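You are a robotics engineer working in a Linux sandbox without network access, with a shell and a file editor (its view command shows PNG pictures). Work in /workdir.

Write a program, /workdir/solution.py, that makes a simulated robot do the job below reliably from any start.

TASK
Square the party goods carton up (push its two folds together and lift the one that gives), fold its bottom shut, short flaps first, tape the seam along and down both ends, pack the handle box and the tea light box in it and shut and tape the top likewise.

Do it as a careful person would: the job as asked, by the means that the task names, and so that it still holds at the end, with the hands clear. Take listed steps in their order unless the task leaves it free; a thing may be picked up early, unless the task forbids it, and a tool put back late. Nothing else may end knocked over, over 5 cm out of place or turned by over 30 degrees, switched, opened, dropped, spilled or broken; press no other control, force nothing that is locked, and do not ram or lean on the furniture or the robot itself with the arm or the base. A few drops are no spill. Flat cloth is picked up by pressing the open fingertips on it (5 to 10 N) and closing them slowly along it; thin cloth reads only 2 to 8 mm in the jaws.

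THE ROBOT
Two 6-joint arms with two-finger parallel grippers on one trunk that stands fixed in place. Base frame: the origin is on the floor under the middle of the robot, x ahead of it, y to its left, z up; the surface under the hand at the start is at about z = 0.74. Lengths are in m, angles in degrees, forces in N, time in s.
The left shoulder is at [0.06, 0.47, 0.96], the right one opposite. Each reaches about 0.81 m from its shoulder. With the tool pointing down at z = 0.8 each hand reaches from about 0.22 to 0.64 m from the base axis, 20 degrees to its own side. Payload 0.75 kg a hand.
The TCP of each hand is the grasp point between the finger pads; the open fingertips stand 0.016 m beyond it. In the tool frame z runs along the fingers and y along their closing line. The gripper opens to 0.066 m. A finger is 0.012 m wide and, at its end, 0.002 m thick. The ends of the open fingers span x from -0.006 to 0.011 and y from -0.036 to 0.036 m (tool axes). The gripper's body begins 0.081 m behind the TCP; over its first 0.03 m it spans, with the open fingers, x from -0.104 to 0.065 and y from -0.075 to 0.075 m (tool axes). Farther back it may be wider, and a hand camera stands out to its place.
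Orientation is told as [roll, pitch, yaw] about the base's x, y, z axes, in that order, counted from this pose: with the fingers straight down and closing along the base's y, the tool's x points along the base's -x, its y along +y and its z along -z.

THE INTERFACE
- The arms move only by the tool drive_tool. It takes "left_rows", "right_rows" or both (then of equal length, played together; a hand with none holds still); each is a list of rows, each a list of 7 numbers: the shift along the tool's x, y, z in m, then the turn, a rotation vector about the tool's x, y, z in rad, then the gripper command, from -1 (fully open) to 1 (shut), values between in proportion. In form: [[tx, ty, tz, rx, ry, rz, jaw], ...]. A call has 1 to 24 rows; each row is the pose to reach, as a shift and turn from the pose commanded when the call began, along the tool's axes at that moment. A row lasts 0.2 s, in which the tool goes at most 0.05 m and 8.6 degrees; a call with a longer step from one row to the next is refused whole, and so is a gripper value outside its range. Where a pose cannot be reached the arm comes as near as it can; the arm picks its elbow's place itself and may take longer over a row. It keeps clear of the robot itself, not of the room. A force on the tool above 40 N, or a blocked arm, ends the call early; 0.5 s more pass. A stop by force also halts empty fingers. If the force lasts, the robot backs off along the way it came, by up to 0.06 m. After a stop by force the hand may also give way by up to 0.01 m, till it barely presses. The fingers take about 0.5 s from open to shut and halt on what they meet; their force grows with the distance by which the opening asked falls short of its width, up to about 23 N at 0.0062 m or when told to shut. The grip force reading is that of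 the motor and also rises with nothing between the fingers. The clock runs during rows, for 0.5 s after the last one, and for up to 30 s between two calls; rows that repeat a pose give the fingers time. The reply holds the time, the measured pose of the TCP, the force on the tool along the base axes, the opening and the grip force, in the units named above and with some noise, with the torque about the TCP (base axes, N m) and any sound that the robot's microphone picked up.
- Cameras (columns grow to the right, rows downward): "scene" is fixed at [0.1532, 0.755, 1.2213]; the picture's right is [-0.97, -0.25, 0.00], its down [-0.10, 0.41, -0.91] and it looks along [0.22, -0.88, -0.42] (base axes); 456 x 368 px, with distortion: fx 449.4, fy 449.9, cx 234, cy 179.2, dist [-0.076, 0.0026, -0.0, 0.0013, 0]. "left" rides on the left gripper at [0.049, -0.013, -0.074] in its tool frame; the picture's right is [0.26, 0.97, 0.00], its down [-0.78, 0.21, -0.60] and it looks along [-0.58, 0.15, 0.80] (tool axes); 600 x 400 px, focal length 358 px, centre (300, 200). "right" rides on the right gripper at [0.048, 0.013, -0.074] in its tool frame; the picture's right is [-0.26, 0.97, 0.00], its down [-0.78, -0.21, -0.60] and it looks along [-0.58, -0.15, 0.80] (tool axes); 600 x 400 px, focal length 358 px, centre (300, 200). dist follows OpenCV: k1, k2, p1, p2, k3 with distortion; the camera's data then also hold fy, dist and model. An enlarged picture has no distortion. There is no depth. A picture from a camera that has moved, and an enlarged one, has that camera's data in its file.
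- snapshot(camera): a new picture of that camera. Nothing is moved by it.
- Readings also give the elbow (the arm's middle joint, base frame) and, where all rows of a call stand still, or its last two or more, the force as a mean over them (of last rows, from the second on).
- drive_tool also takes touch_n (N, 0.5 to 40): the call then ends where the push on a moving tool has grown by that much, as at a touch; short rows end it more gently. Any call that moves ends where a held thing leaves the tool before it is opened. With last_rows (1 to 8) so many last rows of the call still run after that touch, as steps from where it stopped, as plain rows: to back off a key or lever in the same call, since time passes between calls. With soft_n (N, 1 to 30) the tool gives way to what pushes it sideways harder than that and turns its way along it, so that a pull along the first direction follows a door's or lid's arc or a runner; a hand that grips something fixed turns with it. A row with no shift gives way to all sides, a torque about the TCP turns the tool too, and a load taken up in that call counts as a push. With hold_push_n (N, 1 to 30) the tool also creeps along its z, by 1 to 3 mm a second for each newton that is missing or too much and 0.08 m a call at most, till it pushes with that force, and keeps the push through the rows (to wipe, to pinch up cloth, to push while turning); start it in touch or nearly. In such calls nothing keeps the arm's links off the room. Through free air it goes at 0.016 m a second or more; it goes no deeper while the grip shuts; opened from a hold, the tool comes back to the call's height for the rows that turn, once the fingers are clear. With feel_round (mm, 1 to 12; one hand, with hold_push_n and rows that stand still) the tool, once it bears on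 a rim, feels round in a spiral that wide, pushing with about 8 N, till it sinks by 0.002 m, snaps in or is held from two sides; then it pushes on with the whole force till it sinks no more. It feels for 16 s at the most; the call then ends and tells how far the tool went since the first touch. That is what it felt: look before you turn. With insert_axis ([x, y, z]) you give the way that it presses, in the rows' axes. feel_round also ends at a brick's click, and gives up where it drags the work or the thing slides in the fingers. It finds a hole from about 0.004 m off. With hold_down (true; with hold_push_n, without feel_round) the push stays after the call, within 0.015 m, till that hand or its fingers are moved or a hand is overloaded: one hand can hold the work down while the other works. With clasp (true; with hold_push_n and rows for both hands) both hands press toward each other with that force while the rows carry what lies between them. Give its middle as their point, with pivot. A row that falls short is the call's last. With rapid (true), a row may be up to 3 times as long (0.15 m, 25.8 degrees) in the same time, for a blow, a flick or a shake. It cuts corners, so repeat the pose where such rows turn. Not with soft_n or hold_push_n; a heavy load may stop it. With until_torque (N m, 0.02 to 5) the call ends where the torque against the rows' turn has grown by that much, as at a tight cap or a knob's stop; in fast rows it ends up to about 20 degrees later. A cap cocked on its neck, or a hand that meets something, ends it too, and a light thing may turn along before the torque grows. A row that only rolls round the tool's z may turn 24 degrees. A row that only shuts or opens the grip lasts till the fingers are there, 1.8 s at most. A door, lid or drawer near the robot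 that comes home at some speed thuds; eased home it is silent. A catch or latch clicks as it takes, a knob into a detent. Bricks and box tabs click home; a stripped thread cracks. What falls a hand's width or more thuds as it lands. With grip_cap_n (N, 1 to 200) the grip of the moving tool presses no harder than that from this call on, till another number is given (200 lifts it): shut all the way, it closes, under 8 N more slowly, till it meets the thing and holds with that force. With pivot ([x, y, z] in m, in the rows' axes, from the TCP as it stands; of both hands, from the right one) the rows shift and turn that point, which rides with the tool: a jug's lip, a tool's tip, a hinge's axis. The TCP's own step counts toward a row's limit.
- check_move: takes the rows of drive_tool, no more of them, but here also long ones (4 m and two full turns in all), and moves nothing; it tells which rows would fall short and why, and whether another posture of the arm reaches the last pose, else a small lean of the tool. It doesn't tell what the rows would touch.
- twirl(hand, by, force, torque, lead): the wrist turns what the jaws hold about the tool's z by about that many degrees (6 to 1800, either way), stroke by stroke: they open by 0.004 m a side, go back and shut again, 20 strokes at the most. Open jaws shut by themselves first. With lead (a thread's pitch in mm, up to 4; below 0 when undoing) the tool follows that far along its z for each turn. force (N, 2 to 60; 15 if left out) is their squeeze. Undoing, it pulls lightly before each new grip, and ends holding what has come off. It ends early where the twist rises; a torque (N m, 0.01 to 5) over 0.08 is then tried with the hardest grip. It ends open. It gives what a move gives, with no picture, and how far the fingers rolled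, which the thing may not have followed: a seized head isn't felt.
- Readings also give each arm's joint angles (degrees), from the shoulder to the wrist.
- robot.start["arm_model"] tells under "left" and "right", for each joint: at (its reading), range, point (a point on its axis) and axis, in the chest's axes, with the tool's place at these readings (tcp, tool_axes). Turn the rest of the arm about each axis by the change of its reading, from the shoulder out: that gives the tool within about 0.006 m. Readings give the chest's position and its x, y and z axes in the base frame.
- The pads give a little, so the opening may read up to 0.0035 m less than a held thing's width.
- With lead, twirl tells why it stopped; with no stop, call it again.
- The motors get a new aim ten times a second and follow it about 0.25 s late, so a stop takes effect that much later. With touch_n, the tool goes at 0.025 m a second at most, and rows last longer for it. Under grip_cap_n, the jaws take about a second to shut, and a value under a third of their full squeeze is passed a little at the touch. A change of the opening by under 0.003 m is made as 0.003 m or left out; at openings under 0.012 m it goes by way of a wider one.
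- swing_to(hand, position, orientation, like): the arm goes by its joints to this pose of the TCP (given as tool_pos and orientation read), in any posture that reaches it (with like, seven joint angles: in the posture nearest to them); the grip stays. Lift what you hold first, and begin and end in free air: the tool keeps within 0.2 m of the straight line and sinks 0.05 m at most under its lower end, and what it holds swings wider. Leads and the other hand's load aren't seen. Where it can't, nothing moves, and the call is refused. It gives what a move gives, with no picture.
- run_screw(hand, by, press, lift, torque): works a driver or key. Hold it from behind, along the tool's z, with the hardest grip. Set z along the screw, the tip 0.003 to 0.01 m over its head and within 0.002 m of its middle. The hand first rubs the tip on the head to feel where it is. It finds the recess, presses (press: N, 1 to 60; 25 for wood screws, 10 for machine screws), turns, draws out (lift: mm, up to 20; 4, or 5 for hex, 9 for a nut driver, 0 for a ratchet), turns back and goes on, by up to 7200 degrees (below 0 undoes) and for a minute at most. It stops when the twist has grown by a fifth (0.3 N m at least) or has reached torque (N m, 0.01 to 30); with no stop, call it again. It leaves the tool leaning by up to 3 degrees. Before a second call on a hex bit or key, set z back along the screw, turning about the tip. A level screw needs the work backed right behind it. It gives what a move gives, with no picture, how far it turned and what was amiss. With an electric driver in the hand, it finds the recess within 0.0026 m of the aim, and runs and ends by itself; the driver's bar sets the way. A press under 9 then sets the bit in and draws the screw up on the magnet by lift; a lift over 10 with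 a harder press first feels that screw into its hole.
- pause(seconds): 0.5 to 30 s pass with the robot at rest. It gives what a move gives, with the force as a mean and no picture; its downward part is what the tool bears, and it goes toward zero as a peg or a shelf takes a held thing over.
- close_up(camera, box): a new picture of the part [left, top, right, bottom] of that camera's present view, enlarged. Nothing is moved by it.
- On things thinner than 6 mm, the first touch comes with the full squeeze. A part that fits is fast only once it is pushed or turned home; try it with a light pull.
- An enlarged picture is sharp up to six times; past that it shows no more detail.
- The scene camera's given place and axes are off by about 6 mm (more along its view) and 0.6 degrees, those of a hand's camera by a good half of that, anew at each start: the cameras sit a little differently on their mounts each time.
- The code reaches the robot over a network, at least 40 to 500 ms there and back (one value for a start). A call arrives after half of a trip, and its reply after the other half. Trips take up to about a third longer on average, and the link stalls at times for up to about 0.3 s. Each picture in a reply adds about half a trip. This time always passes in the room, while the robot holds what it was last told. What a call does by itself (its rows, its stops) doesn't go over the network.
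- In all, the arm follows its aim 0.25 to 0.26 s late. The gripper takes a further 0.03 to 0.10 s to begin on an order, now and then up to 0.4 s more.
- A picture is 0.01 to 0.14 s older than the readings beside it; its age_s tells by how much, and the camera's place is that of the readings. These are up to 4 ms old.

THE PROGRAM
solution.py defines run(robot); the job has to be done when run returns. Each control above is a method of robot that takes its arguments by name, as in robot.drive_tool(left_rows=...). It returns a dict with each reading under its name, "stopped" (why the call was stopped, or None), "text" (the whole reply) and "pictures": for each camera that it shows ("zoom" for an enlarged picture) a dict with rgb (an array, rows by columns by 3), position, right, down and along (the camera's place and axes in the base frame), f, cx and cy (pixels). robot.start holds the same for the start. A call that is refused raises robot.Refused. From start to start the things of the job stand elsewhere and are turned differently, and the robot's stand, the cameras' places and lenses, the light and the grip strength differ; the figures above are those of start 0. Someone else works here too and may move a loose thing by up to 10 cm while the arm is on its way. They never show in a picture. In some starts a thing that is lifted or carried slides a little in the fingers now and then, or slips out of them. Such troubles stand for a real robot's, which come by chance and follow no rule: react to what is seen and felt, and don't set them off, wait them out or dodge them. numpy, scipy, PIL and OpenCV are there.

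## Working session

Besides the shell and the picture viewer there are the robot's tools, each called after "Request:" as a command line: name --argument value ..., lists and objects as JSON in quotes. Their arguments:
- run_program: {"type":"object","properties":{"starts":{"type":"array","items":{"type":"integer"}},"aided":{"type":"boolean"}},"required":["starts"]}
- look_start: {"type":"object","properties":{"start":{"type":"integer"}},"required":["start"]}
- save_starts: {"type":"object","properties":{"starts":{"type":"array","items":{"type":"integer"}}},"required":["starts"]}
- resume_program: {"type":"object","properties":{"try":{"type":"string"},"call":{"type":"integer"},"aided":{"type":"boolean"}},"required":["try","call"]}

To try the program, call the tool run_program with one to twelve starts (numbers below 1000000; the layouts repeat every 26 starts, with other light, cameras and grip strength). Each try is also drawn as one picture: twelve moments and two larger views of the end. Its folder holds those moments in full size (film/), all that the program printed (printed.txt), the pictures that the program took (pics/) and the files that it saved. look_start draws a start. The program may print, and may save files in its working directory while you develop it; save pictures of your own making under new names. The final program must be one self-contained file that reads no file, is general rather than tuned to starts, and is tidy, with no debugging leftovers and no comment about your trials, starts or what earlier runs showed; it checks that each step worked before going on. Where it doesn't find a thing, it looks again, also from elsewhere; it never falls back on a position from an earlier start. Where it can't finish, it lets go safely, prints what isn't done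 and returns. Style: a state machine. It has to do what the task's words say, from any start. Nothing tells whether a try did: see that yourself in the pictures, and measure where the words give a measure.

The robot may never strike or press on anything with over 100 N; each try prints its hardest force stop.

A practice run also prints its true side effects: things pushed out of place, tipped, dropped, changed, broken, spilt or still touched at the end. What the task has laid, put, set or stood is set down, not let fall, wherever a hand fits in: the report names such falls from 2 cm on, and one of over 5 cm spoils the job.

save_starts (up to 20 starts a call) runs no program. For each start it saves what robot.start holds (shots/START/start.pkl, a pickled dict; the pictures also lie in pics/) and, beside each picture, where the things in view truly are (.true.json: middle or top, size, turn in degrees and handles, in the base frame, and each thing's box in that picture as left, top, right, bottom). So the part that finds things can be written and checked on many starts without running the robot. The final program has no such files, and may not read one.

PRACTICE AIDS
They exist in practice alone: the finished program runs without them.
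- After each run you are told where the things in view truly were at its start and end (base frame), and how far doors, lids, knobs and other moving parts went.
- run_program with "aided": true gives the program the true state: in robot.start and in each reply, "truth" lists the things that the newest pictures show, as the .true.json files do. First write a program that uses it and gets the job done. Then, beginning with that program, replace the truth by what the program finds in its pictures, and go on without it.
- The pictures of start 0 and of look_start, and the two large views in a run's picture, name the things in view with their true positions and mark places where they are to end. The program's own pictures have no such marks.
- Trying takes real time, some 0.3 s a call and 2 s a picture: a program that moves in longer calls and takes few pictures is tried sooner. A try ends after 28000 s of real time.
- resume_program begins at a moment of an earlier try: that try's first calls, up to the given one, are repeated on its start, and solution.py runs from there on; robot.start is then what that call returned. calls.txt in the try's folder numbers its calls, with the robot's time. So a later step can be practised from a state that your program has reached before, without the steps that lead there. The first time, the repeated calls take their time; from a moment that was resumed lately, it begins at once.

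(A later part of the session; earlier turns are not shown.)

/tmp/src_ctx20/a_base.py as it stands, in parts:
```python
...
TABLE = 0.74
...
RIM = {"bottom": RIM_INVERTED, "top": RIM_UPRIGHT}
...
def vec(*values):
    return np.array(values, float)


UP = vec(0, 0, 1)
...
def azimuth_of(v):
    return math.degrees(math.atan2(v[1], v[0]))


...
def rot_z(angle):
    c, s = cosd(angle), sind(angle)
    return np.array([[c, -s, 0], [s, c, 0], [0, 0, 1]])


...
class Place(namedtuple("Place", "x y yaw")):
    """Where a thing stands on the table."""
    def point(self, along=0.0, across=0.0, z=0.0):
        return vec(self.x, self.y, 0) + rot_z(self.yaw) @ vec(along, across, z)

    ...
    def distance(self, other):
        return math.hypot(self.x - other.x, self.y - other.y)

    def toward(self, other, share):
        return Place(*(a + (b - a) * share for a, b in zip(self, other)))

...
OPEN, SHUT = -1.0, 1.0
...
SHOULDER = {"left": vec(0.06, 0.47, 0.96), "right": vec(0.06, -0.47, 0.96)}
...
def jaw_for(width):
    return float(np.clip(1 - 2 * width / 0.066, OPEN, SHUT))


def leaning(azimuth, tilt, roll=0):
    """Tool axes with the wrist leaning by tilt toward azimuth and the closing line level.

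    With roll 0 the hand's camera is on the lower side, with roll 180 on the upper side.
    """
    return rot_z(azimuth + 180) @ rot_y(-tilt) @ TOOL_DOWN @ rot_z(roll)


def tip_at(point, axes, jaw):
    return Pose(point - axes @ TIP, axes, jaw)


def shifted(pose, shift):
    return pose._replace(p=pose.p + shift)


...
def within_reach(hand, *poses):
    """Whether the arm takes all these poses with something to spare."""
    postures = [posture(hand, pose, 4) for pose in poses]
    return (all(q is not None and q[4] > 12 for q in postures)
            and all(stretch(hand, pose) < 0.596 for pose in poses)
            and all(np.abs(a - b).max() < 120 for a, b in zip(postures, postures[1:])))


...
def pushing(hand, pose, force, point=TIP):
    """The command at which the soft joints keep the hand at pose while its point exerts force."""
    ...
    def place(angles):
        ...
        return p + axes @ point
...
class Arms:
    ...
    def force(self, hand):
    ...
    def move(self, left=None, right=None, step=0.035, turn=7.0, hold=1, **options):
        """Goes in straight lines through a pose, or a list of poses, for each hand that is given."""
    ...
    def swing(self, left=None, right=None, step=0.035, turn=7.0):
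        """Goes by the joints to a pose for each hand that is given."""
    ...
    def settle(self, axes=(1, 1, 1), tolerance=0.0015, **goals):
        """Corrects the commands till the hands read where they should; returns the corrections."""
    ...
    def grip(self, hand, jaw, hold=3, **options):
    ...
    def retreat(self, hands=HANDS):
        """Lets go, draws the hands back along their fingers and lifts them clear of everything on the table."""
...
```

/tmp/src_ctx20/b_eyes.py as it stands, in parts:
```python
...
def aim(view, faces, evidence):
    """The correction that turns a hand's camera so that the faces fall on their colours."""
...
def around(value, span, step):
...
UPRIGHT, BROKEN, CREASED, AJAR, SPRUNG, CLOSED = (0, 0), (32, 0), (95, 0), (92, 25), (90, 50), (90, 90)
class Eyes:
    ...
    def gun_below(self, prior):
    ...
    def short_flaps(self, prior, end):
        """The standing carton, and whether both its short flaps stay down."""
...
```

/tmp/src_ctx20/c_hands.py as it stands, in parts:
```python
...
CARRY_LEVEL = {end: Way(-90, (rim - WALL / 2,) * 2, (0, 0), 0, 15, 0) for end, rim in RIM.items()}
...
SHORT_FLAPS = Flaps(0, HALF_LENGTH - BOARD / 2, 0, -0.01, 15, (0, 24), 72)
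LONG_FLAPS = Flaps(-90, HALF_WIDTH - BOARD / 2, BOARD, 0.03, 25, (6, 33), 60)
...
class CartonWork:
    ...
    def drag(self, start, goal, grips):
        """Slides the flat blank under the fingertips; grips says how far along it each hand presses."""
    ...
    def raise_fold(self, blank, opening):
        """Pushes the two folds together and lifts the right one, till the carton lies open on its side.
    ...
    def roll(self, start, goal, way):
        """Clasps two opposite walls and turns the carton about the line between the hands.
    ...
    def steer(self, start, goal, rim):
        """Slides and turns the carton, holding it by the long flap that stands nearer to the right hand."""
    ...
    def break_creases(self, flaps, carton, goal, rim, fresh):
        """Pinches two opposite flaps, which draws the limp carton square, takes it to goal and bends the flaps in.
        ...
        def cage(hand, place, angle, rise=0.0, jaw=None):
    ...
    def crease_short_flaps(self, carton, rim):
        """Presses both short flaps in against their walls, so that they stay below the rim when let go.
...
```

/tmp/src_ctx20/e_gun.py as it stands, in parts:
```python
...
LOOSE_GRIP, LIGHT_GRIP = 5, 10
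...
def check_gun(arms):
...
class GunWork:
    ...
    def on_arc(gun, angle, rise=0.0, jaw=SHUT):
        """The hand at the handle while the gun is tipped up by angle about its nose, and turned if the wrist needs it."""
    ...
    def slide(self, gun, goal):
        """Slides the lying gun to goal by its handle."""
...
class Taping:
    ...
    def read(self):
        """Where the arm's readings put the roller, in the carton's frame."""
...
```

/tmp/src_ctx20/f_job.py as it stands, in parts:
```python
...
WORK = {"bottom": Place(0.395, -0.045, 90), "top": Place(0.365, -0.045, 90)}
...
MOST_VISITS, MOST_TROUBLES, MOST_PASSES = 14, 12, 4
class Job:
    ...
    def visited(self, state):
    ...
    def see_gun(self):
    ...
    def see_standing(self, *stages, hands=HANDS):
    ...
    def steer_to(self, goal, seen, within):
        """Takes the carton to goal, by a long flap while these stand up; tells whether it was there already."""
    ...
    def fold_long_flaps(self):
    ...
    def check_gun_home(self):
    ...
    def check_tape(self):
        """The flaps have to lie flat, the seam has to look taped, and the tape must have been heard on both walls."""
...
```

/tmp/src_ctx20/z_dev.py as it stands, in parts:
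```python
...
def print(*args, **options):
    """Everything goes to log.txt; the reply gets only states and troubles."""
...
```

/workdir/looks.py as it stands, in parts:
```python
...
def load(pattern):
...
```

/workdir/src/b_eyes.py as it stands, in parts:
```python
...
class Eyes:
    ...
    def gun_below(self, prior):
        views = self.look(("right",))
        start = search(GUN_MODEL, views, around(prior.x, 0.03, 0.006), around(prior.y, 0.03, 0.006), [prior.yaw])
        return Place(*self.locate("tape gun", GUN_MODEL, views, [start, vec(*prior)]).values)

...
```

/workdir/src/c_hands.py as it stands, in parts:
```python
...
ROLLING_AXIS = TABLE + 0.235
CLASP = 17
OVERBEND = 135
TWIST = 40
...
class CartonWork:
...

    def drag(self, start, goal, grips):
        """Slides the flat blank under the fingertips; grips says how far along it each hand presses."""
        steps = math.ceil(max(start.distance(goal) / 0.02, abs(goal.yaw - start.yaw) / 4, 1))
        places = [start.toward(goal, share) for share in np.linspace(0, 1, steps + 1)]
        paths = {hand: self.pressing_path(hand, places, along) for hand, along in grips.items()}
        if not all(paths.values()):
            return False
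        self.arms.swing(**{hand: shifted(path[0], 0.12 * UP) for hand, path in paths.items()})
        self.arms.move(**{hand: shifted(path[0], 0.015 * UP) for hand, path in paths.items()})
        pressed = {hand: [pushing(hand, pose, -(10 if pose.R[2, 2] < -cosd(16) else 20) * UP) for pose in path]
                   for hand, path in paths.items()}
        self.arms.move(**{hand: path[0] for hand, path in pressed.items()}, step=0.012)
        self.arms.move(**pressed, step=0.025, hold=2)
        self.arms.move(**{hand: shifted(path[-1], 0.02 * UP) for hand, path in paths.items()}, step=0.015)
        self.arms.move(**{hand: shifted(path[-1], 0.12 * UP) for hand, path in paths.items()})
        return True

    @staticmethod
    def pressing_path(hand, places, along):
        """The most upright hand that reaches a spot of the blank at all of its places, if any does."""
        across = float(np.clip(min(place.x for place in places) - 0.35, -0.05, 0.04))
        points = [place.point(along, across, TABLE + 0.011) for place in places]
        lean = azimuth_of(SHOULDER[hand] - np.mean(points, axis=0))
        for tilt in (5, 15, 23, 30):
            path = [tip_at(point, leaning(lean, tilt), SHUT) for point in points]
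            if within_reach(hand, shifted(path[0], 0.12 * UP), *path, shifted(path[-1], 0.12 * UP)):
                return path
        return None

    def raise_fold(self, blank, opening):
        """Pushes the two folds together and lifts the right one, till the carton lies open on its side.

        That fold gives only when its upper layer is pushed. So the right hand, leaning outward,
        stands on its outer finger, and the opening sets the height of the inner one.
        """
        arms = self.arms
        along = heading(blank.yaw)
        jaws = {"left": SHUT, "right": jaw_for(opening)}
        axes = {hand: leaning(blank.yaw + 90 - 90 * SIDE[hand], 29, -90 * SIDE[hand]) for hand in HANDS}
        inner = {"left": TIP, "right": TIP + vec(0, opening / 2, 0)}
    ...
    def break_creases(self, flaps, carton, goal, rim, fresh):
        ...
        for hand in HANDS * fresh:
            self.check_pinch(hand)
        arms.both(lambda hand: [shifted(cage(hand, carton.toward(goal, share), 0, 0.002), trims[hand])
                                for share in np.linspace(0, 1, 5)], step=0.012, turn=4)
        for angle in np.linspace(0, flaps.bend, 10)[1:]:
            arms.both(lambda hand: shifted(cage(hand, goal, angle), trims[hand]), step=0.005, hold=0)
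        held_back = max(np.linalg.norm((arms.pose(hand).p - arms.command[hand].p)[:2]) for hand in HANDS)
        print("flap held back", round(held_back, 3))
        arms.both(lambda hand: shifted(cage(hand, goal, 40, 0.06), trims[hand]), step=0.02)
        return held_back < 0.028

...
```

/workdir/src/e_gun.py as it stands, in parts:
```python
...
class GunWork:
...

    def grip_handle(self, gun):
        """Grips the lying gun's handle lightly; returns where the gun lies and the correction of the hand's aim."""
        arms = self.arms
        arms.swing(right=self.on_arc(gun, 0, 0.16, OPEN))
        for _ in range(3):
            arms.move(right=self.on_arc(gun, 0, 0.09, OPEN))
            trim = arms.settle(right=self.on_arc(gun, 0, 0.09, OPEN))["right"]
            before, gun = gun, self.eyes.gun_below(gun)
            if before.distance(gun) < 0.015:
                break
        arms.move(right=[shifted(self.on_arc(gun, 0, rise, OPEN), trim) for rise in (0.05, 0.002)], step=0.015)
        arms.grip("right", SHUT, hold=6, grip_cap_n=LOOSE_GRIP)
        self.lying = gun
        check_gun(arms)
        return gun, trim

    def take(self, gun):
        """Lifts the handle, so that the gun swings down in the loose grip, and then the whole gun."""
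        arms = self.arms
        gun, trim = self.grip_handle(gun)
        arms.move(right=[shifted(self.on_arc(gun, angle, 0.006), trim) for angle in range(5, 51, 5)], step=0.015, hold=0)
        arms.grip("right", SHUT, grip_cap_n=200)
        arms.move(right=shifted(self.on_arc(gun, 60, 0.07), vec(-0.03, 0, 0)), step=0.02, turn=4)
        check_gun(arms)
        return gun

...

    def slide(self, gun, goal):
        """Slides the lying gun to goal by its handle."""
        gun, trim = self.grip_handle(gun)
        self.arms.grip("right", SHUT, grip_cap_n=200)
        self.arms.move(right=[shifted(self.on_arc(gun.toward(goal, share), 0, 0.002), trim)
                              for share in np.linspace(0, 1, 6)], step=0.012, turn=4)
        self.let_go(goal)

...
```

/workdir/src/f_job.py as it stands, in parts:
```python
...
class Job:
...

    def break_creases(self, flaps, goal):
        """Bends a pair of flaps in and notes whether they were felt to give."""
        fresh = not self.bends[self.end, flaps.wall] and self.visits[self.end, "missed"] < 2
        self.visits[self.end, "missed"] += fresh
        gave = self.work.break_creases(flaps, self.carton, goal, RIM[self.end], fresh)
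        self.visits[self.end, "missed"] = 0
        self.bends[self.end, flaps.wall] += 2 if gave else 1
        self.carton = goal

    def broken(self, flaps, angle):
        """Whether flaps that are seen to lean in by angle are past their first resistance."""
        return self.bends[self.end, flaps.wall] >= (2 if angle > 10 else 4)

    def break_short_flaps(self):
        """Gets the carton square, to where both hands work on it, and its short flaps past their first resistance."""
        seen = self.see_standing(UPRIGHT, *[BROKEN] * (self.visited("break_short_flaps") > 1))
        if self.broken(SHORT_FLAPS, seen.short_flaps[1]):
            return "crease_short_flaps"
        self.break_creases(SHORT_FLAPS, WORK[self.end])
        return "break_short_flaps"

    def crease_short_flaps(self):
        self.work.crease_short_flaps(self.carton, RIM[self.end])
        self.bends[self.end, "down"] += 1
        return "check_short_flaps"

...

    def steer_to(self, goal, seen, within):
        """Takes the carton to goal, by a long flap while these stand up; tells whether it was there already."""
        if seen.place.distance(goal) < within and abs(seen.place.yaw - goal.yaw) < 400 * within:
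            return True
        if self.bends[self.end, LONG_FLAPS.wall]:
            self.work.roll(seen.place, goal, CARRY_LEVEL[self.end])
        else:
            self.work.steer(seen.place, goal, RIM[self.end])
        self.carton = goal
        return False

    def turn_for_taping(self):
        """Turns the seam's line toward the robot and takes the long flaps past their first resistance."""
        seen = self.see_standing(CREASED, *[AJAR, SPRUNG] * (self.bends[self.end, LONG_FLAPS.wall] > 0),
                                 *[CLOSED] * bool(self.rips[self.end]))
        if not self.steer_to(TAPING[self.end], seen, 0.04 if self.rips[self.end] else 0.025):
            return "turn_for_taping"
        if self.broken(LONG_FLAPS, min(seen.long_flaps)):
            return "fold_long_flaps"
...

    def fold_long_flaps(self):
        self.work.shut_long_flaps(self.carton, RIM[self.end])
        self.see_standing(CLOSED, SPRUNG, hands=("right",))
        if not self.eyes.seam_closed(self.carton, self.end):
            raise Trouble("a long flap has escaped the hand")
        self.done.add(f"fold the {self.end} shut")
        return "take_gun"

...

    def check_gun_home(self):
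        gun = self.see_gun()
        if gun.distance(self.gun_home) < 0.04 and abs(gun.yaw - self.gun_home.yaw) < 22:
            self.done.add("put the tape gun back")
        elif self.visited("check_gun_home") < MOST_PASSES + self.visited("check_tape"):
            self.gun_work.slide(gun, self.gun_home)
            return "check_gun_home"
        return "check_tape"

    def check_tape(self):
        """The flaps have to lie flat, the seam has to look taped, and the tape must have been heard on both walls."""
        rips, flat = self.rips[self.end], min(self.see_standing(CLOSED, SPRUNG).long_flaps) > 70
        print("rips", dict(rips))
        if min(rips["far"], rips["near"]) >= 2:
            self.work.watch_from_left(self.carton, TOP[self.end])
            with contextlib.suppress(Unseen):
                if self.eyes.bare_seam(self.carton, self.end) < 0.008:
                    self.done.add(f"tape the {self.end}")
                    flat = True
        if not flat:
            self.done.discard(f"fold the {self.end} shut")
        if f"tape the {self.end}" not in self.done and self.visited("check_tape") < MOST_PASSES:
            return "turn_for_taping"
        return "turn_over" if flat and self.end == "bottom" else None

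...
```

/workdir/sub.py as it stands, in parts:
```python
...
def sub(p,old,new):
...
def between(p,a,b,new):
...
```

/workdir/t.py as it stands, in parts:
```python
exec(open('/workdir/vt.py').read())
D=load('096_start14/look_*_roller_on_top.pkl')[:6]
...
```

```bash
cd /workdir && grep -h "\] gun\|check_gun" runs/134_start56/log.txt | cut -c1-120; for s in 52 61 62 64 67 69; do echo $s; grep -h "\] gun" runs/134_start$s/log.txt | cut -c1-90; done; sed -n 140,308p src/e_gun.py
```

```text
   [3] gun (579 -578 16.1) sup 0.88
   [292] gun (576 -574 20.4) sup 0.78
   [297] gun_below (606 -587 16.2)err(12 -4 -3.8) sup 0.95 0.95
   [303] gun_below (610 -586 15.4)err(16 -3 -4.6) sup 0.95 0.95
== [396] bottom check_gun_home t=618
   [399] gun (564 -570 19.9) sup 0.73
   [405] gun_below (594 -584 17.6)err(12 -3 -3.4) sup 0.95 0.95
   [408] gun_below (598 -582 16.8)err(16 -2 -4.2) sup 0.96 0.96
== [414] bottom check_gun_home t=648
   [417] gun (568 -572 20.6) sup 0.80
   [422] gun_below (599 -584 17.2)err(13 -6 -3.8) sup 0.95 0.95
   [425] gun_below (603 -582 16.5)err(17 -4 -4.5) sup 0.96 0.96
== [431] bottom check_gun_home t=678
   [434] gun (570 -572 20.3) sup 0.79
   [441] gun_below (603 -583 16.9)err(14 -7 -4.1) sup 0.95 0.95
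   [444] gun_below (606 -580 16.6)err(17 -4 -4.4) sup 0.96 0.96
== [450] bottom check_gun_home t=710
   [453] gun (573 -567 20.7) sup 0.77
52
   [3] gun (399 -623 11.1) sup 0.58
   [202] gun (410 -635 13.2) sup 0.83
   [208] gun_below (412 -618 9.9)err(4 2 -3.1) sup 0.94 0.94
   [213] gun_below (415 -619 9.4)err(7 1 -3.6) sup 0.94 0.95
   [311] gun (407 -625 9.5) sup 0.73
   [512] gun (392 -632 18.9) sup 0.81
   [518] gun_below (367 -619 9.7)err(-39 -5 -3.3) sup 0.50 0.00
   [522] gun_below (408 -608 10.2)err(2 6 -2.8) sup 0.91 0.43
   [525] gun_below (412 -610 9.5)err(7 4 -3.5) sup 0.95 0.95
   [621] gun (398 -629 14.0) sup 0.69
61
   [3] gun (439 -617 4.7)err(-0 11 1.7) sup 0.90
   [220] gun (439 -614 2.9) sup 0.94
   [225] gun_below (444 -630 7.3)err(5 -2 4.3) sup 0.94 0.95
   [228] gun_below (440 -628 7.2)err(1 0 4.2) sup 0.94 0.94
   [334] gun (431 -617 2.0)err(-1 11 -1.0) sup 0.97
   [538] gun (431 -614 2.8) sup 0.97
   [542] gun_below (436 -630 7.1)err(5 -3 4.1) sup 0.94 0.95
   [545] gun_below (434 -633 6.7)err(3 -5 3.7) sup 0.95 0.94
   [642] gun (436 -614 2.7)err(0 14 -0.3) sup 0.96
62
   [3] gun (481 -623 12.4) sup 0.62
   [245] gun (485 -615 13.9) sup 0.68
   [250] gun_below (490 -624 13.8)err(1 12 3.8) sup 0.94 0.95
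   [354] gun (472 -614 14.8) sup 0.66
   [590] gun (469 -627 12.4) sup 0.65
   [593] gun_below (475 -625 13.4)err(-2 8 3.4) sup 0.94 0.94
   [742] gun (470 -626 12.6) sup 0.65
64
   [3] gun (430 -597 9.0)err(-8 -11 -1.0) sup 0.77
   [206] gun (437 -595 8.8) sup 0.83
   [210] gun_below (432 -575 13.0)err(-7 10 3.0) sup 0.94 0.94
   [214] gun_below (435 -574 13.5)err(-3 11 3.5) sup 0.96 0.96
   [311] gun (434 -594 7.7) sup 0.84
   [542] gun (434 -595 7.8) sup 0.83
   [548] gun_below (430 -575 12.0)err(-6 11 3.0) sup 0.94 0.94
   [552] gun_below (433 -574 12.6)err(-3 11 3.6) sup 0.95 0.95
   [648] gun (433 -598 7.8) sup 0.84
67
   [3] gun (378 -534 3.7)err(-9 1 -0.3) sup 0.85
   [221] gun (382 -538 3.3) sup 0.89
   [225] gun_below (393 -537 3.4)err(6 -1 -0.6) sup 0.82 0.95
   [320] gun (377 -531 2.6) sup 0.88
   [548] gun (377 -533 2.7) sup 0.91
   [551] gun_below (388 -532 3.1)err(6 -1 -0.9) sup 0.83 0.95
   [621] gun (383 -536 3.4) sup 0.89
   [648] gun (383 -537 3.6) sup 0.91
   [651] gun_below (394 -536 3.6)err(5 -1 -0.4) sup 0.60 0.95
   [755] gun (384 -537 2.7) sup 0.89
69
   [3] gun (429 -484 10.2)err(-10 1 0.2) sup 0.76
   [199] gun (436 -486 10.6) sup 0.86
   [203] gun_below (444 -483 7.6)err(5 3 -2.4) sup 0.94 0.94
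   [309] gun (432 -477 13.5) sup 0.85
   [515] gun (432 -477 11.7)err(-2 -3 0.7) sup 0.88
   [519] gun_below (439 -471 8.7)err(5 3 -2.3) sup 0.94 0.94
   [618] gun (442 -472 12.4) sup 0.88
    def go(self, along, z, lean):
        """Goes to a stage and returns the torque that pries the gun up."""
        self.arms.move(right=self.pose(along, z, lean), step=0.01)
        self.rips[self.part] += "rip" in self.arms.listen()
        check_gun(self.arms)
        return self.arms.torque("right") @ heading(self.carton.yaw + 90)

    def line_up(self):
        """Brings the roller over the far end of the seam and measures where it is in the hand."""
        arms, hover = self.arms, vec(-0.165, 0, 0.032)
        arms.move(right=self.pose(-0.15, 0.06, 25), step=0.025, turn=5)
        for swing in (0, 12, -12, 0, 24, -24):
            arms.move(right=self.pose(hover[0], hover[2], 15), step=0.015, hold=2)
            check_gun(arms)
            hand, lag, before = arms.pose("right"), hover + self.trim - self.read(), self.roller
            try:
                seen = self.eyes.roller(self.carton, self.end, self.roller)
            except Unseen:
                self.roller, self.trim = rot_y(swing) @ ROLLER_IN_HAND, 0.01 * UP
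                continue
            self.roller, self.trim = (seen - hand.p) @ hand.R, lag * (0.5, 1, 0.5)
            change = hand.R @ (self.roller - before) @ rot_z(self.carton.yaw)
            if np.linalg.norm(change / (0.025, 0.012, 0.018)) < 1:
                self.roller = 0.7 * self.roller + 0.3 * before
                return
        raise Trouble("the roller is not found over the seam")

    def watch(self, find):
        """Learns from the left hand's picture how far the roller has drifted from the readings."""
        try:
            seen = find(self.carton, self.end, self.where()[0])
        except Unseen:
            self.misses += 1
            if self.misses > 2:
                raise
            return
        self.drift, self.misses = self.drift + np.clip(seen - self.where(), (-0.012, -0.03), (0.012, 0.03)), 0
        if abs(self.drift[1]) > 0.05:
            raise Trouble("the gun has slipped in the hand")

    def wall(self, part, roll):
        """Rolls over a wall, and again to either side till the tape was heard to stick there."""
        self.part = part
        for shift in (0, 0.011, -0.011, 0.022, -0.022):
            roll(shift)
            if self.rips[part] >= 3 or (self.rips[part] == 2 and shift < 0):
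                break

    def up_far_wall(self, shift):
        """Rolls up the wall and on till the roller is felt to pass its edge, which tells the top's height.

        Down the wall the gun has to hang plumb, or its plate is in the way. The wrist has play, so the
        roller only presses once the hand aims well into the carton, and then the arm gives sideways.
        """
        wall = -HALF_LENGTH - ROLLER_RADIUS

        def on_wall(carton, end, along):
            return vec(along, self.eyes.roller_ahead(carton, end, wall)[1])

        self.go(wall - 0.03, 0.025, 11)
        self.go(wall - 0.02, -0.054, 3)
        self.watch(self.eyes.roller_ahead)
        free, self.along = self.trim[1] + shift - self.where()[1], wall + 0.034
        self.trim[1] = free - 0.013
        for z, lean in ((-0.054, -5), (-0.038, -3), (-0.022, 0), (-0.009, 3)):
            for _ in range(4):
                torque = self.go(self.along, z, lean)
                self.watch(on_wall)
                off = self.where()[1] - shift
                self.trim[1] -= np.clip(0.8 * off, -0.012, 0.012)
                self.along = min(self.along + np.clip(0.012 * (0.95 - torque), -0.008, 0.008), wall + 0.08)
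                if torque > 0.55 and abs(off) < 0.008:
                    break
        self.wall_at = self.read()[0]
        for z in np.arange(0.001, 0.052, 0.007):
            if self.go(self.along, z, 6 + 200 * z) < 0.1 and self.along - self.read()[0] < 0.012:
                self.trim[1], self.edge_at = free - shift, self.read()[2]
                return
        raise Trouble("the roller does not pass the far wall's edge")

    def over_far_edge(self):
        """Tapes the first of the seam, as far as the left hand leaves room."""
        self.part, self.depth = "top", 0.004
        self.trim[2] += np.clip(0.6 * (self.edge_at - ROLLER_RADIUS - 0.001), -0.008, 0.008)
        self.first = float(np.clip(self.wall_at + 0.005, -0.115, LAST_START))
        self.go(self.first, ROLLER_RADIUS + 0.008, 12)
        self.watch(self.eyes.roller_ahead)
        self.set_down(self.first)
        self.roll_till(lambda: self.along >= LEFT_HAND_AT, self.eyes.roller_ahead, LEFT_HAND_AT)
        self.drift[0] = -0.022

    def on_top(self):
        lean = float(np.interp(self.along, (-0.08, -0.04, 0.1), (17, 19, NEAR_LEAN)))
        return self.along, np.interp(lean, (19, 40, NEAR_LEAN), (-0.008, -0.024, -0.027)) - self.depth, lean

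    def set_down(self, along):
        """Lifts the roller, which does not shift sideways while it presses, and sets it down on the seam."""
        self.along, off = along, self.where()[1]
        lean = self.on_top()[2]
        self.go(along, ROLLER_RADIUS + 0.01, lean)
        self.trim[1] -= off
        self.go(along, ROLLER_RADIUS + 0.008, lean)
        self.go(along + 0.016, ROLLER_RADIUS - 0.008, lean)
        self.along += 0.03

    def roll_till(self, arrived, find=None, limit=0.2):
        """Rolls along the top, with the torque showing a firm press and the roller on the seam."""
        for _ in range(24):
            self.along = min(self.along, limit)
            stage = self.on_top()
            torque = self.go(*stage)
            self.depth += np.clip(0.012 * (0.6 + 0.006 * stage[2] - torque), -0.006, 0.006)
            self.depth = float(np.clip(self.depth, -0.006, 0.03))
            if find:
                self.watch(find)
            lag, _, lift = self.read() - vec(self.along, 0, stage[1])
            if lag < -0.036 or (torque > 0.45 and lift < 0.008 and self.along < -0.05):
                self.first = min(self.first + 0.012, LAST_START)
                self.set_down(min(max(self.first, self.along - 0.03), limit - 0.03))
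            elif abs(self.where()[1]) > 0.01:
                self.set_down(max(self.first, self.along - 0.05))
            else:
                self.trim[1] -= 0.5 * self.where()[1]
                if torque > 0.25 and arrived():
                    return
                self.along += 0.017 * (torque > 0.25)
        raise Trouble("the roller does not get along the seam")

    def roll_to(self, goal, find=None):
        self.along += 0.017
        self.roll_till(lambda: self.where()[0] > goal, find)

    def off_near_edge(self):
        """Rolls on till the gun drops off the near edge, which draws the tape down the wall."""
        for _ in range(10):
            self.along += 0.008
            if self.go(*self.on_top()) < -0.1:
                return
        raise Trouble("the roller does not come to the carton's near edge")

    def up_near_wall(self, shift):
        """Presses the tape on low down, gently so that the carton stays, and rolls up till the roller leaves the wall."""
        self.go(self.along, -0.02, NEAR_LEAN)
        self.trim[1] -= self.where()[1] - 0.008 - shift
        for along in self.along - np.arange(0.014, 0.1, 0.007):
            self.go(along, -0.02, NEAR_LEAN)
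            if self.read()[0] - along > 0.011:
                break
        else:
            raise Trouble("the roller does not meet the near wall")
        wall = self.read()[0]
        for z in (-0.02, -0.034, *np.arange(-0.016, 0.05, 0.012)):
            torque = self.go(wall - 0.021, z, NEAR_LEAN)
            if z > 0 and (self.rips["near"] >= 3 or torque > -0.7):
                break
        self.along = wall + 0.03
        self.go(self.along, z, NEAR_LEAN)

    def cut(self):
        """Draws the gun away till the tape breaks on its blade."""
        self.go(0.19, 0.07, 46)
        self.arms.move(right=self.pose(0.05, 0.1, 36), step=0.025, turn=5)

    def withdraw(self):
        """Takes the gun off the carton from wherever it is."""
        hand, (along, _, z) = self.arms.pose("right", SHUT), self.read()
        aside = shifted(hand, (z < 0.01) * math.copysign(0.03, along) * heading(self.carton.yaw))
        path = [drawn_in("right", pose) for pose in (aside, shifted(aside, max(0, 0.07 - z) * UP))]
        self.arms.move(right=[pose for pose in path if posture("right", pose) is not None] + [SKEWED], step=0.015, turn=5)
```

```bash
cd /workdir && grep -n "" runs/134_start57/log.txt | sed -n 1,45p | cut -c1-200; echo; grep -n "" runs/134_start54/log.txt | sed -n 55,100p | cut -c1-200; grep break_creases runs/134_start54/trace.txt | sed -n 15,32p | cut -c1-250
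```

```text
1:== [0] bottom survey t=0
2:   [3] gun (431 -674 7.7) sup 0.65
3:== [3] bottom make_room t=3
4:   [7] boxes h(383 96 75.2)err(-6 5 -0.8) t(519 68 -23.7)err(-8 10 0.3) sup 0.97 0.93
5:park handle box Place(x=np.float64(0.38329387140841514), y=np.float64(0.09560312237903693), yaw=np.float64(75.21681007633191)) Grasp(flip=0, pitch=10, roll=0, skew=0, offset=0) Place(x=0.365, y=0.21
6:   [12] box_below h(390 90 73.2)err(1 -1 -2.8) sup 0.90 0.90
7:   [15] box_below h(390 91 72.4)err(1 0 -3.6) sup 0.95 0.96
8:== [24] bottom make_room t=40
9:   [28] boxes h(358 230 4.0)err(-4 17 0.0) t(519 67 -23.7)err(-8 9 0.3) sup 0.83 0.94
10:park tea light box Place(x=np.float64(0.5191157532452251), y=np.float64(0.06720452344204052), yaw=np.float64(-23.682906461220146)) Grasp(flip=0, pitch=10, roll=0, skew=0, offset=0) Place(x=0.55, y=
11:   [32] box_below t(529 54 -26.7)err(2 -4 -2.7) sup 0.96 0.96
12:   [38] box_below t(530 55 -26.6)err(3 -3 -2.6) sup 0.96 0.96
13:   [43] box_below t(543 56 -27.9)err(16 -2 -3.9) sup 0.84 0.71
14:   !! ('the tea light box has moved out of reach',) [('make_room', 1845), ('park', 1863), ('pick', 1342)]
15:make_room: the tea light box has moved out of reach
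16:== [43] bottom recover t=63
17:   left [0.5309 0.0559 0.8072] [42.1, 64.3, 0.0, 31.8, -2.4, 74.6, 16.0] [-8.2, 7.4, 1.2] 0.0659
18:   right [ 0.3414 -0.1605  1.0864] [43.9, 3.4, 0.0, 81.9, 8.1, 82.7, -36.3] [-0.7, -1.3, 0.6] 0.0659
19:== [50] bottom make_room t=74
20:   [54] boxes h(357 230 4.0)err(-5 17 0.0) t(519 67 -23.7)err(-8 9 0.3) sup 0.84 0.94
21:park tea light box Place(x=np.float64(0.5186561605964495), y=np.float64(0.0670732056725036), yaw=np.float64(-23.651034681749408)) Grasp(flip=0, pitch=10, roll=0, skew=0, offset=0) Place(x=0.55, y=0
22:   [58] box_below t(529 55 -26.6)err(2 -3 -2.6) sup 0.96 0.95
23:   [61] box_below t(530 55 -26.4)err(3 -3 -2.4) sup 0.95 0.95
24:   [67] box_below t(540 52 -25.6)err(13 -6 -1.6) sup 0.63 0.63
25:   !! ('the tea light box has moved out of reach',) [('make_room', 1845), ('park', 1863), ('pick', 1342)]
26:make_room: the tea light box has moved out of reach
27:== [67] bottom recover t=93
28:   left [0.5296 0.0551 0.8094] [42.3, 66.3, 0.0, 27.3, -2.8, 78.1, 16.3] [-10.4, 10.2, 0.5] 0.0659
29:   right [ 0.3415 -0.16    1.0818] [43.5, 3.9, 0.0, 82.2, 8.9, 82.8, -36.8] [-1.8, -1.2, 1.2] 0.0659
30:== [74] bottom make_room t=104
31:   [78] boxes h(358 230 4.1)err(-4 17 0.1) t(519 67 -23.7)err(-8 9 0.3) sup 0.84 0.94
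32:park tea light box Place(x=np.float64(0.5191642330294765), y=np.float64(0.0669900325265874), yaw=np.float64(-23.662828833725587)) Grasp(flip=0, pitch=10, roll=0, skew=0, offset=0) Place(x=0.55, y=0
33:   [85] box_below t(530 54 -26.6)err(3 -4 -2.6) sup 0.96 0.95
34:   [88] box_below t(531 54 -26.3)err(4 -4 -2.3) sup 0.94 0.95
35:   [92] box_below t(545 56 -27.3)err(18 -2 -3.3) sup 0.74 0.63
36:   !! ('the tea light box has moved out of reach',) [('make_room', 1845), ('park', 1863), ('pick', 1342)]
37:make_room: the tea light box has moved out of reach
38:== [92] bottom recover t=124
39:   left [0.5301 0.0537 0.8062] [42.4, 66.9, 0.0, 26.8, -2.8, 78.0, 16.3] [-10.3, 11.0, 0.3] 0.0659
40:   right [ 0.3399 -0.1626  1.0804] [43.5, 3.2, 0.0, 83.4, 8.8, 82.2, -36.9] [-1.7, -1.3, 0.7] 0.0659
41:== [99] bottom make_room t=135
42:   [103] boxes h(358 231 4.1)err(-4 18 0.1) t(519 67 -23.6)err(-8 9 0.4) sup 0.84 0.94
43:park tea light box Place(x=np.float64(0.5194207388350313), y=np.float64(0.06679540149389178), yaw=np.float64(-23.637972292917823)) Grasp(flip=0, pitch=10, roll=0, skew=0, offset=0) Place(x=0.55, y=
44:   [107] box_below t(530 55 -26.5)err(3 -3 -2.5) sup 0.96 0.96
45:   [110] box_below t(531 54 -26.4)err(4 -4 -2.4) sup 0.96 0.96

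55:== [186] bottom check_short_flaps t=308
56:      sunk [np.float32(2.62), np.float32(3.43)]
57:   [190] short_flaps (395 -35 89.3) True | lbf=104 lw=88 rbf=105 sup 0.82 0.80
58:== [190] bottom turn_for_taping t=313
59:   [194] standing (395 -35 89.3) skew -2 short [106.  91.] long [ 1. -2.] | lbf=104 lw=88 rbf=105 sup 0.78
60:flap 0.0025
61:== [201] bottom turn_for_taping t=333
62:   [205] standing (353 -137 167.4)err(2 1 1.4) skew -3 short [109. 100.] long [ 0. -0.] | lbf=94 lw=88 rbf=92 sup 0.80
63:flap 0.0028
64:flap 0.0025
65:flap held back 0.02
66:   !! ('stopped in row 4 (left hand): the held thing left the tool',) [('turn_for_taping', 1958), ('break_creases', 1911), ('break_creases', 1171), ('drive', 315)]
67:turn_for_taping: stopped in row 4 (left hand): the held thing left the tool
68:== [222] bottom recover t=363
69:   left [ 0.3434 -0.0776  1.0442] [62.8, 27.8, 0.0, 61.5, -0.5, 52.4, 57.4] [2.3, -5.4, 3.0] 0.0278
70:   right [ 0.3236 -0.1578  1.0479] [55.9, -12.1, 0.0, 114.1, -18.7, 42.5, 86.0] [0.2, 0.3, 0.5] 0.0281
71:== [228] bottom turn_for_taping t=374
72:   [232] standing (352 -146 169.0)err(-2 2 0.0) skew -2 short [ 79. 107.] long [29. 12.] | bbf=12 fbf=28 lbf=94 lw=88 rbf=92 sup 0.82
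73:flap 0.003
74:flap 0.0
75:   !! ('the flap is not between the fingers',) [('turn_for_taping', 1958), ('break_creases', 1911), ('break_creases', 1164), ('check_pinch', 1177)]
76:turn_for_taping: the flap is not between the fingers
77:== [239] bottom recover t=389
78:   left [ 0.3338 -0.0503  1.0342] [68.2, 38.1, 0.0, 41.1, -17.8, 83.4, 57.8] [-5.2, 11.9, -0.2] 0.003
79:   right [ 0.3025 -0.2251  1.0257] [57.1, -12.0, 0.0, 113.5, -22.9, 65.7, 76.7] [0.3, 0.2, 3.2] 0.0
80:== [245] bottom turn_for_taping t=399
81:   [249] standing (348 -139 167.6)err(-5 3 0.6) skew -2 short [81. 98.] long [30. 12.] | bbf=8 fbf=30 lbf=94 lw=88 sup 0.82
82:flap held back 0.014
83:   !! ('stopped in row 4 (left hand): the held thing left the tool',) [('turn_for_taping', 1958), ('break_creases', 1911), ('break_creases', 1171), ('drive', 315)]
84:turn_for_taping: stopped in row 4 (left hand): the held thing left the tool
85:== [267] bottom recover t=429
86:   left [ 0.3422 -0.0734  1.0444] [62.7, 27.0, 0.0, 62.6, -0.5, 52.4, 57.4] [2.4, -5.0, 1.4] 0.0285
87:   right [ 0.3227 -0.1569  1.0457] [56.2, -12.0, 0.0, 114.5, -19.1, 42.0, 86.6] [0.5, 0.2, 1.0] 0.029
88:== [273] bottom turn_for_taping t=440
89:   [277] standing (340 -145 159.2)err(-4 1 1.2) skew -1 short [82. 98.] long [31. 14.] | bbf=12 fbf=31 lbf=94 lw=88 rbf=92 sup 0.80
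90:flap 0.0
91:   !! ('the flap is not between the fingers',) [('turn_for_taping', 1954), ('steer_to', 1946), ('steer', 1133), ('check_pinch', 1177)]
92:turn_for_taping: the flap is not between the fingers
93:== [281] bottom recover t=451
94:   left [0.2419 0.1592 1.228 ] [56.3, 0.5, 0.0, 56.8, 6.3, 109.5, -21.1] [-2.3, 3.5, -3.5] 0.0655
95:   right [ 0.3108 -0.2265  1.02  ] [38.3, 2.7, 0.0, 95.2, 10.2, 88.8, -121.7] [0.8, 0.5, 2.1] 0.0
96:== [285] bottom turn_for_taping t=457
97:   [289] standing (338 -143 159.6)err(-6 3 1.6) skew 1 short [85. 82.] long [33. 13.] | bbf=12 fbf=33 lbf=94 lw=88 rbf=92 sup 0.74
98:flap 0.0
99:   !! ('the flap is not between the fingers',) [('turn_for_taping', 1954), ('steer_to', 1946), ('steer', 1133), ('check_pinch', 1177)]
100:turn_for_taping: the flap is not between the fingers
[169] break_creases:1168 l (408 22 989) d(6 5 -6) F(4 -4 11) w30 r (416 -113 989) d(8 -8 -2) F(5 1 10) w31   
[170] break_creases:1168 l (413 21 989) d(10 8 0) F(3 0 11) w32 r (420 -112 989) d(12 -11 5) F(2 -3 16) w32   
[171] break_creases:1168 l (417 18 987) d(15 8 4) F(6 -3 13) w33 r (425 -114 991) d(17 -16 14) F(0 -7 23) w32   
[172] break_creases:1171 l (403 29 1042) d(1 -1 -23) F(-1 0 -5) w26 r (406 -116 1040) d(-1 1 -21) F(2 2 -3) w26   
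[206] break_creases:1159 l (342 -44 1058) d(-1 2 -10) F(-5 10 -4) w66 r (303 -216 1067) d(-2 -1 -1) F(0 1 3) w66   
[207] break_creases:1160 l (343 -45 1067) d(-0 2 -11) F(-6 12 -7) w66 r (304 -216 1064) d(-3 -2 -4) F(-2 -2 1) w66   
[208] break_creases:1160 l (342 -46 1067) d(-0 2 -11) F(-5 13 -7) w66 r (304 -216 1065) d(-3 -2 -6) F(-2 -4 -3) w66   
[209] break_creases:1160 l (342 -46 1068) d(-0 2 -10) F(-6 11 -6) w66 r (305 -215 1068) d(-2 -1 -6) F(-2 -3 -4) w66   
[210] break_creases:1161 l (340 -47 1012) d(-2 0 -6) F(2 -3 4) w66 r (308 -215 1012) d(-0 -1 -2) F(0 -0 3) w66   
[211] break_creases:1162 l (340 -47 1008) d(-2 1 -9) F(-5 11 0) w3 r (308 -214 1011) d(0 -1 -3) F(0 2 5) w2   
[212] break_creases:1165 l (350 -39 1008) d(-5 -3 -12) F(5 -14 8) w2 r (318 -205 1011) d(-1 -4 -5) F(-4 -6 -1) w3   
[213] break_creases:1168 l (354 -45 1008) d(1 3 -10) F(1 0 2) w12 r (320 -193 1009) d(-2 -4 -6) F(-3 -6 -0) w12   
[214] break_creases:1168 l (358 -51 1005) d(7 5 -13) F(5 -10 7) w17 r (324 -184 1009) d(0 -4 -5) F(0 -2 3) w17   
[215] break_creases:1168 l (358 -55 1003) d(10 8 -14) F(2 2 3) w21 r (326 -177 1008) d(1 -5 -5) F(-1 -3 6) w21   
[216] break_creases:1168 l (360 -62 1003) d(13 9 -13) F(2 2 5) w25 r (330 -171 1006) d(3 -6 -5) F(0 -1 5) w23   
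[217] break_creases:1168 l (360 -69 1003) d(15 9 -10) F(4 -2 8) w25 r (333 -165 1003) d(4 -6 -6) F(3 -2 6) w27   
[218] break_creases:1168 l (358 -76 1002) d(14 8 -8) F(4 -2 7) w29 r (335 -159 1000) d(4 -7 -6) F(1 -1 5) w28   
[219] break_creases:1168 l (361 -79 1001) d(18 10 -5) F(1 5 6) w31 r (336 -154 994) d(5 -7 -8) F(2 0 3) w32   
```

```bash
cd /workdir && cat > /tmp/bb.py <<'E'
import sys; sys.path.insert(0,'/workdir')
exec(open('/workdir/vt.py').read())
import re,glob
rows=[]
for f in sorted(glob.glob('/workdir/runs/13[24]_start*/log.txt')):
    for line in open(f):
        m=re.match(r'\s+\[(\d+)\] box_below (\w)\((\S+) (\S+) (\S+)\)err\((\S+) (\S+) (\S+)\) sup (.*)',line)
        if not m: continue
        d=pickle.load(open(f.replace('log.txt','look_%03d_box_below.pkl'%int(m[1])),'rb'))
        z=d['hands']['left'][0][2]; yaw=float(m[5]); e=vec(float(m[6]),float(m[7]),0)@rot_z(yaw)
        rows.append((z>0.85,e[0],e[1],float(m[8])))
rows=np.array(rows)
for hi in (1,0):
    r=rows[rows[:,0]==hi][:,1:]
    print(hi,len(r),np.abs(r).mean(0).round(1),np.percentile(np.abs(r),[90,100],axis=0).round(1))
E
python3 /tmp/bb.py
```

```text
1 91 [4.3 3.  2.6] [[ 8.   7.   4.4]
 [22.   9.   6.2]]
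0 70 [4.  2.5 2.8] [[ 9.5  5.8  5. ]
 [20.6 10.8  7.2]]
```

```bash
cd /workdir && cat sub.py && cat /tmp/ev3.py && cat > /tmp/e1.py <<'E'
from sub import *
# the close look at the gun
sub('b','around(prior.x, 0.03, 0.006), around(prior.y, 0.03, 0.006), [prior.yaw])','around(prior.x, 0.09, 0.006), around(prior.y, 0.06, 0.006), [prior.yaw])')
sub('e','''    def grip_handle(self, gun):
        """Grips the lying gun's handle lightly; returns where the gun lies and the correction of the hand's aim."""
        arms = self.arms
        arms.swing(right=self.on_arc(gun, 0, 0.16, OPEN))
        for _ in range(3):
            arms.move(right=self.on_arc(gun, 0, 0.09, OPEN))
            trim = arms.settle(right=self.on_arc(gun, 0, 0.09, OPEN))["right"]
            before, gun = gun, self.eyes.gun_below(gun)
            if before.distance(gun) < 0.015:
                break
        arms.move(right=[shifted(self.on_arc(gun, 0, rise, OPEN), trim) for rise in (0.05, 0.002)], step=0.015)
        arms.grip("right", SHUT, hold=6, grip_cap_n=LOOSE_GRIP)
        self.lying = gun
        check_gun(arms)
        return gun, trim
''','''    def hover(self, gun):
        """Looks at the lying gun from just over its handle; returns where it lies and the correction of the aim."""
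        arms = self.arms
        arms.swing(right=self.on_arc(gun, 0, 0.16, OPEN))
        for _ in range(4):
            arms.move(right=self.on_arc(gun, 0, 0.09, OPEN))
            trim = arms.settle(right=self.on_arc(gun, 0, 0.09, OPEN))["right"]
            before, gun = gun, self.eyes.gun_below(gun)
            if before.distance(gun) < 0.015:
                break
        return gun, trim

    def grip_handle(self, gun, trim):
        arms = self.arms
        arms.move(right=[shifted(self.on_arc(gun, 0, rise, OPEN), trim) for rise in (0.05, 0.002)], step=0.015)
        arms.grip("right", SHUT, hold=6, grip_cap_n=LOOSE_GRIP)
        self.lying = gun
        check_gun(arms)
''')
sub('e','''        gun, trim = self.grip_handle(gun)
        arms.move(right=[shifted(self.on_arc(gun, angle''','''        gun, trim = self.hover(gun)
        self.grip_handle(gun, trim)
        arms.move(right=[shifted(self.on_arc(gun, angle''')
sub('e','''    def slide(self, gun, goal):
        """Slides the lying gun to goal by its handle."""
        gun, trim = self.grip_handle(gun)
''','''    def slide(self, gun, trim, goal):
        """Slides the lying gun to goal by its handle."""
        self.grip_handle(gun, trim)
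''')
between('f','    def check_gun_home(self):','    def check_tape(self):','''    def check_gun_home(self):
        """The look from afar is rough, so a gun that seems out of its place is looked at from close by."""
        def at_home(gun):
            return gun.distance(self.gun_home) < 0.03 and abs(gun.yaw - self.gun_home.yaw) < 20

        if not at_home(self.see_gun()):
            self.gun, trim = self.gun_work.hover(self.gun)
            if not at_home(self.gun) and self.visited("check_gun_home") < MOST_PASSES + self.visited("check_tape"):
                self.gun_work.slide(self.gun, trim, self.gun_home)
                return "check_gun_home"
            self.arms.retreat(("right",))
        if at_home(self.gun):
            self.done.add("put the tape gun back")
        return "check_tape"

''')
# dragging by feel
between('c','    def drag(self, start','    def raise_fold(','''    def drag(self, start, goal, grips):
        """Slides the flat blank under the fingertips; grips says how far along it each hand presses."""
        arms, steps = self.arms, math.ceil(max(start.distance(goal) / 0.02, abs(goal.yaw - start.yaw) / 4, 1))
        places = [start.toward(goal, share) for share in np.linspace(0, 1, steps + 1)]
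        paths = {hand: self.pressing_path(hand, places, along) for hand, along in grips.items()}
        if not all(paths.values()):
            return False
        push = dict.fromkeys(paths, 0.0)

        def press(index):
            arms.move(**{hand: pushing(hand, path[index], -push[hand] * UP) for hand, path in paths.items()}, step=0.015)
            for hand in paths:
                push[hand] += np.clip(0.4 * (PRESS - arms.force(hand)[2]), -5, 5)

        arms.swing(**{hand: shifted(path[0], 0.12 * UP) for hand, path in paths.items()})
        arms.move(**{hand: shifted(path[0], 0.015 * UP) for hand, path in paths.items()})
        for _ in range(8):
            press(0)
            if all(arms.force(hand)[2] > 0.7 * PRESS for hand in paths):
                break
        for index in range(1, steps + 1):
            press(index)
        arms.move(**{hand: shifted(path[-1], 0.03 * UP) for hand, path in paths.items()}, step=0.015)
        arms.move(**{hand: shifted(path[-1], 0.12 * UP) for hand, path in paths.items()})
        return True

    @staticmethod
    def pressing_path(hand, places, along):
        """The most upright hand that reaches a spot of the blank at all of its places, if any does."""
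        across = float(np.clip(min(place.point(along)[0] for place in places) - 0.35, -0.06, 0.04))
        points = [place.point(along, across, TABLE + 0.012) for place in places]
        lean = azimuth_of(SHOULDER[hand] - np.mean(points, axis=0))
        for tilt in (5, 15, 23, 30):
            path = [tip_at(point, leaning(lean, tilt), SHUT) for point in points]
            if within_reach(hand, shifted(path[0], 0.12 * UP), *path, shifted(path[-1], 0.12 * UP)):
                return path
        return None

''')
sub('c','CLASP = 17\n','CLASP, PRESS = 17, 16\n')
sub('c','cage(hand, goal, 40, 0.06), trims[hand])','cage(hand, goal, 40, 0.06, jaw_for(0.04)), trims[hand])')
E
cd /workdir && python3 /tmp/e1.py 2>&1 || PYTHONPATH=/workdir python3 /tmp/e1.py
```

```text
import os; os.chdir('/workdir')
F=dict(a='src/a_base.py',b='src/b_eyes.py',c='src/c_hands.py',d='src/d_boxes.py',e='src/e_gun.py',f='src/f_job.py',z='src/z_dev.py')
def sub(p,old,new):
    p=F.get(p,p); s=open(p).read(); assert s.count(old)>=1,(p,old); open(p,'w').write(s.replace(old,new))
def between(p,a,b,new):
    p=F.get(p,p); s=open(p).read(); i=s.index(a); j=s.index(b,i) if b else len(s); open(p,'w').write(s[:i]+new+s[j:])
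exec(open('/workdir/vt.py').read())
D=load('1[123]*/look_*_boxes.pkl'); bad=0;n=0
for d in D:
    r=Replay(d); out=r.again()
    for (name,p),l in zip(out.items(),r.last):
        if name not in d['truth']: continue
        t=true_of(d,name); n+=1
        if l[3].support<0.6 or math.hypot(p.x-t[0],p.y-t[1])>0.022: print(d['file'],name,err(p,t,180),'%.2f'%l[3].support, name in d['fresh'])
print(n)
```

```bash
cd /workdir && grep -c "def hover" src/e_gun.py && cat > /tmp/e2.py <<'E'
import sys; sys.path.insert(0,'/workdir')
from sub import *
sub('c','- 0.35, -0.06, 0.04))','- 0.35, -0.09, 0.04))')
# steering with a corrected aim; flaps that are seen to lean
between('f','    def break_creases(self, flaps, goal):','    def crease_short_flaps(self):','''    def break_creases(self, flaps, goal):
        """Bends a pair of flaps in and notes whether they were felt to give."""
        fresh = not self.bends[self.end, flaps.wall] and self.visits[self.end, "missed"] < 2
        self.visits[self.end, "missed"] += fresh
        gave = self.work.break_creases(flaps, self.carton, goal, RIM[self.end], fresh)
        self.visits[self.end, "missed"] = 0
        self.bends[self.end, flaps.wall] += 2 if gave else 1
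        self.carton = goal

    def broken(self, flaps, angles):
        """Whether flaps that are seen to lean in by these angles are past their first resistance."""
        if max(angles) > 22 and not self.bends[self.end, flaps.wall]:
            self.bends[self.end, flaps.wall] = 1
        return self.bends[self.end, flaps.wall] >= (2 if min(angles) > 10 else 4)

    def break_short_flaps(self):
        """Gets the carton square, to where both hands work on it, and its short flaps past their first resistance."""
        seen = self.see_standing(UPRIGHT, *[BROKEN] * (self.visited("break_short_flaps") > 1))
        if self.broken(SHORT_FLAPS, seen.short_flaps[1:]):
            return "crease_short_flaps"
        self.break_creases(SHORT_FLAPS, WORK[self.end])
        return "break_short_flaps"

''')
between('f','    def steer_to(self','    def fold_long_flaps(self):','''    def steer_to(self, goal, seen, within):
        """Takes the carton to goal, by a long flap while these stand up; tells whether it was there already.

        The hands truly lie a little off their readings, so a second go aims past the goal by what the first missed.
        """
        miss, aim = vec(*goal) - seen.place, vec(*self.aim or goal)
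        self.aim = None
        if np.hypot(*miss[:2]) < within and abs(miss[2]) < 400 * within:
            return True
        if self.steered == goal:
            aim = goal + np.clip(aim - goal + 0.7 * miss, (-0.015, -0.015, -8), (0.015, 0.015, 8))
        self.carton = aim = Place(*aim)
        if self.bends[self.end, LONG_FLAPS.wall]:
            self.work.roll(seen.place, aim, CARRY_LEVEL[self.end])
        else:
            self.work.steer(seen.place, aim, RIM[self.end])
        return False
''')
E
sed -n 1,5p /tmp/e2.py >/dev/null; git -C /workdir status 2>/dev/null | head -1
```

```text
1
```

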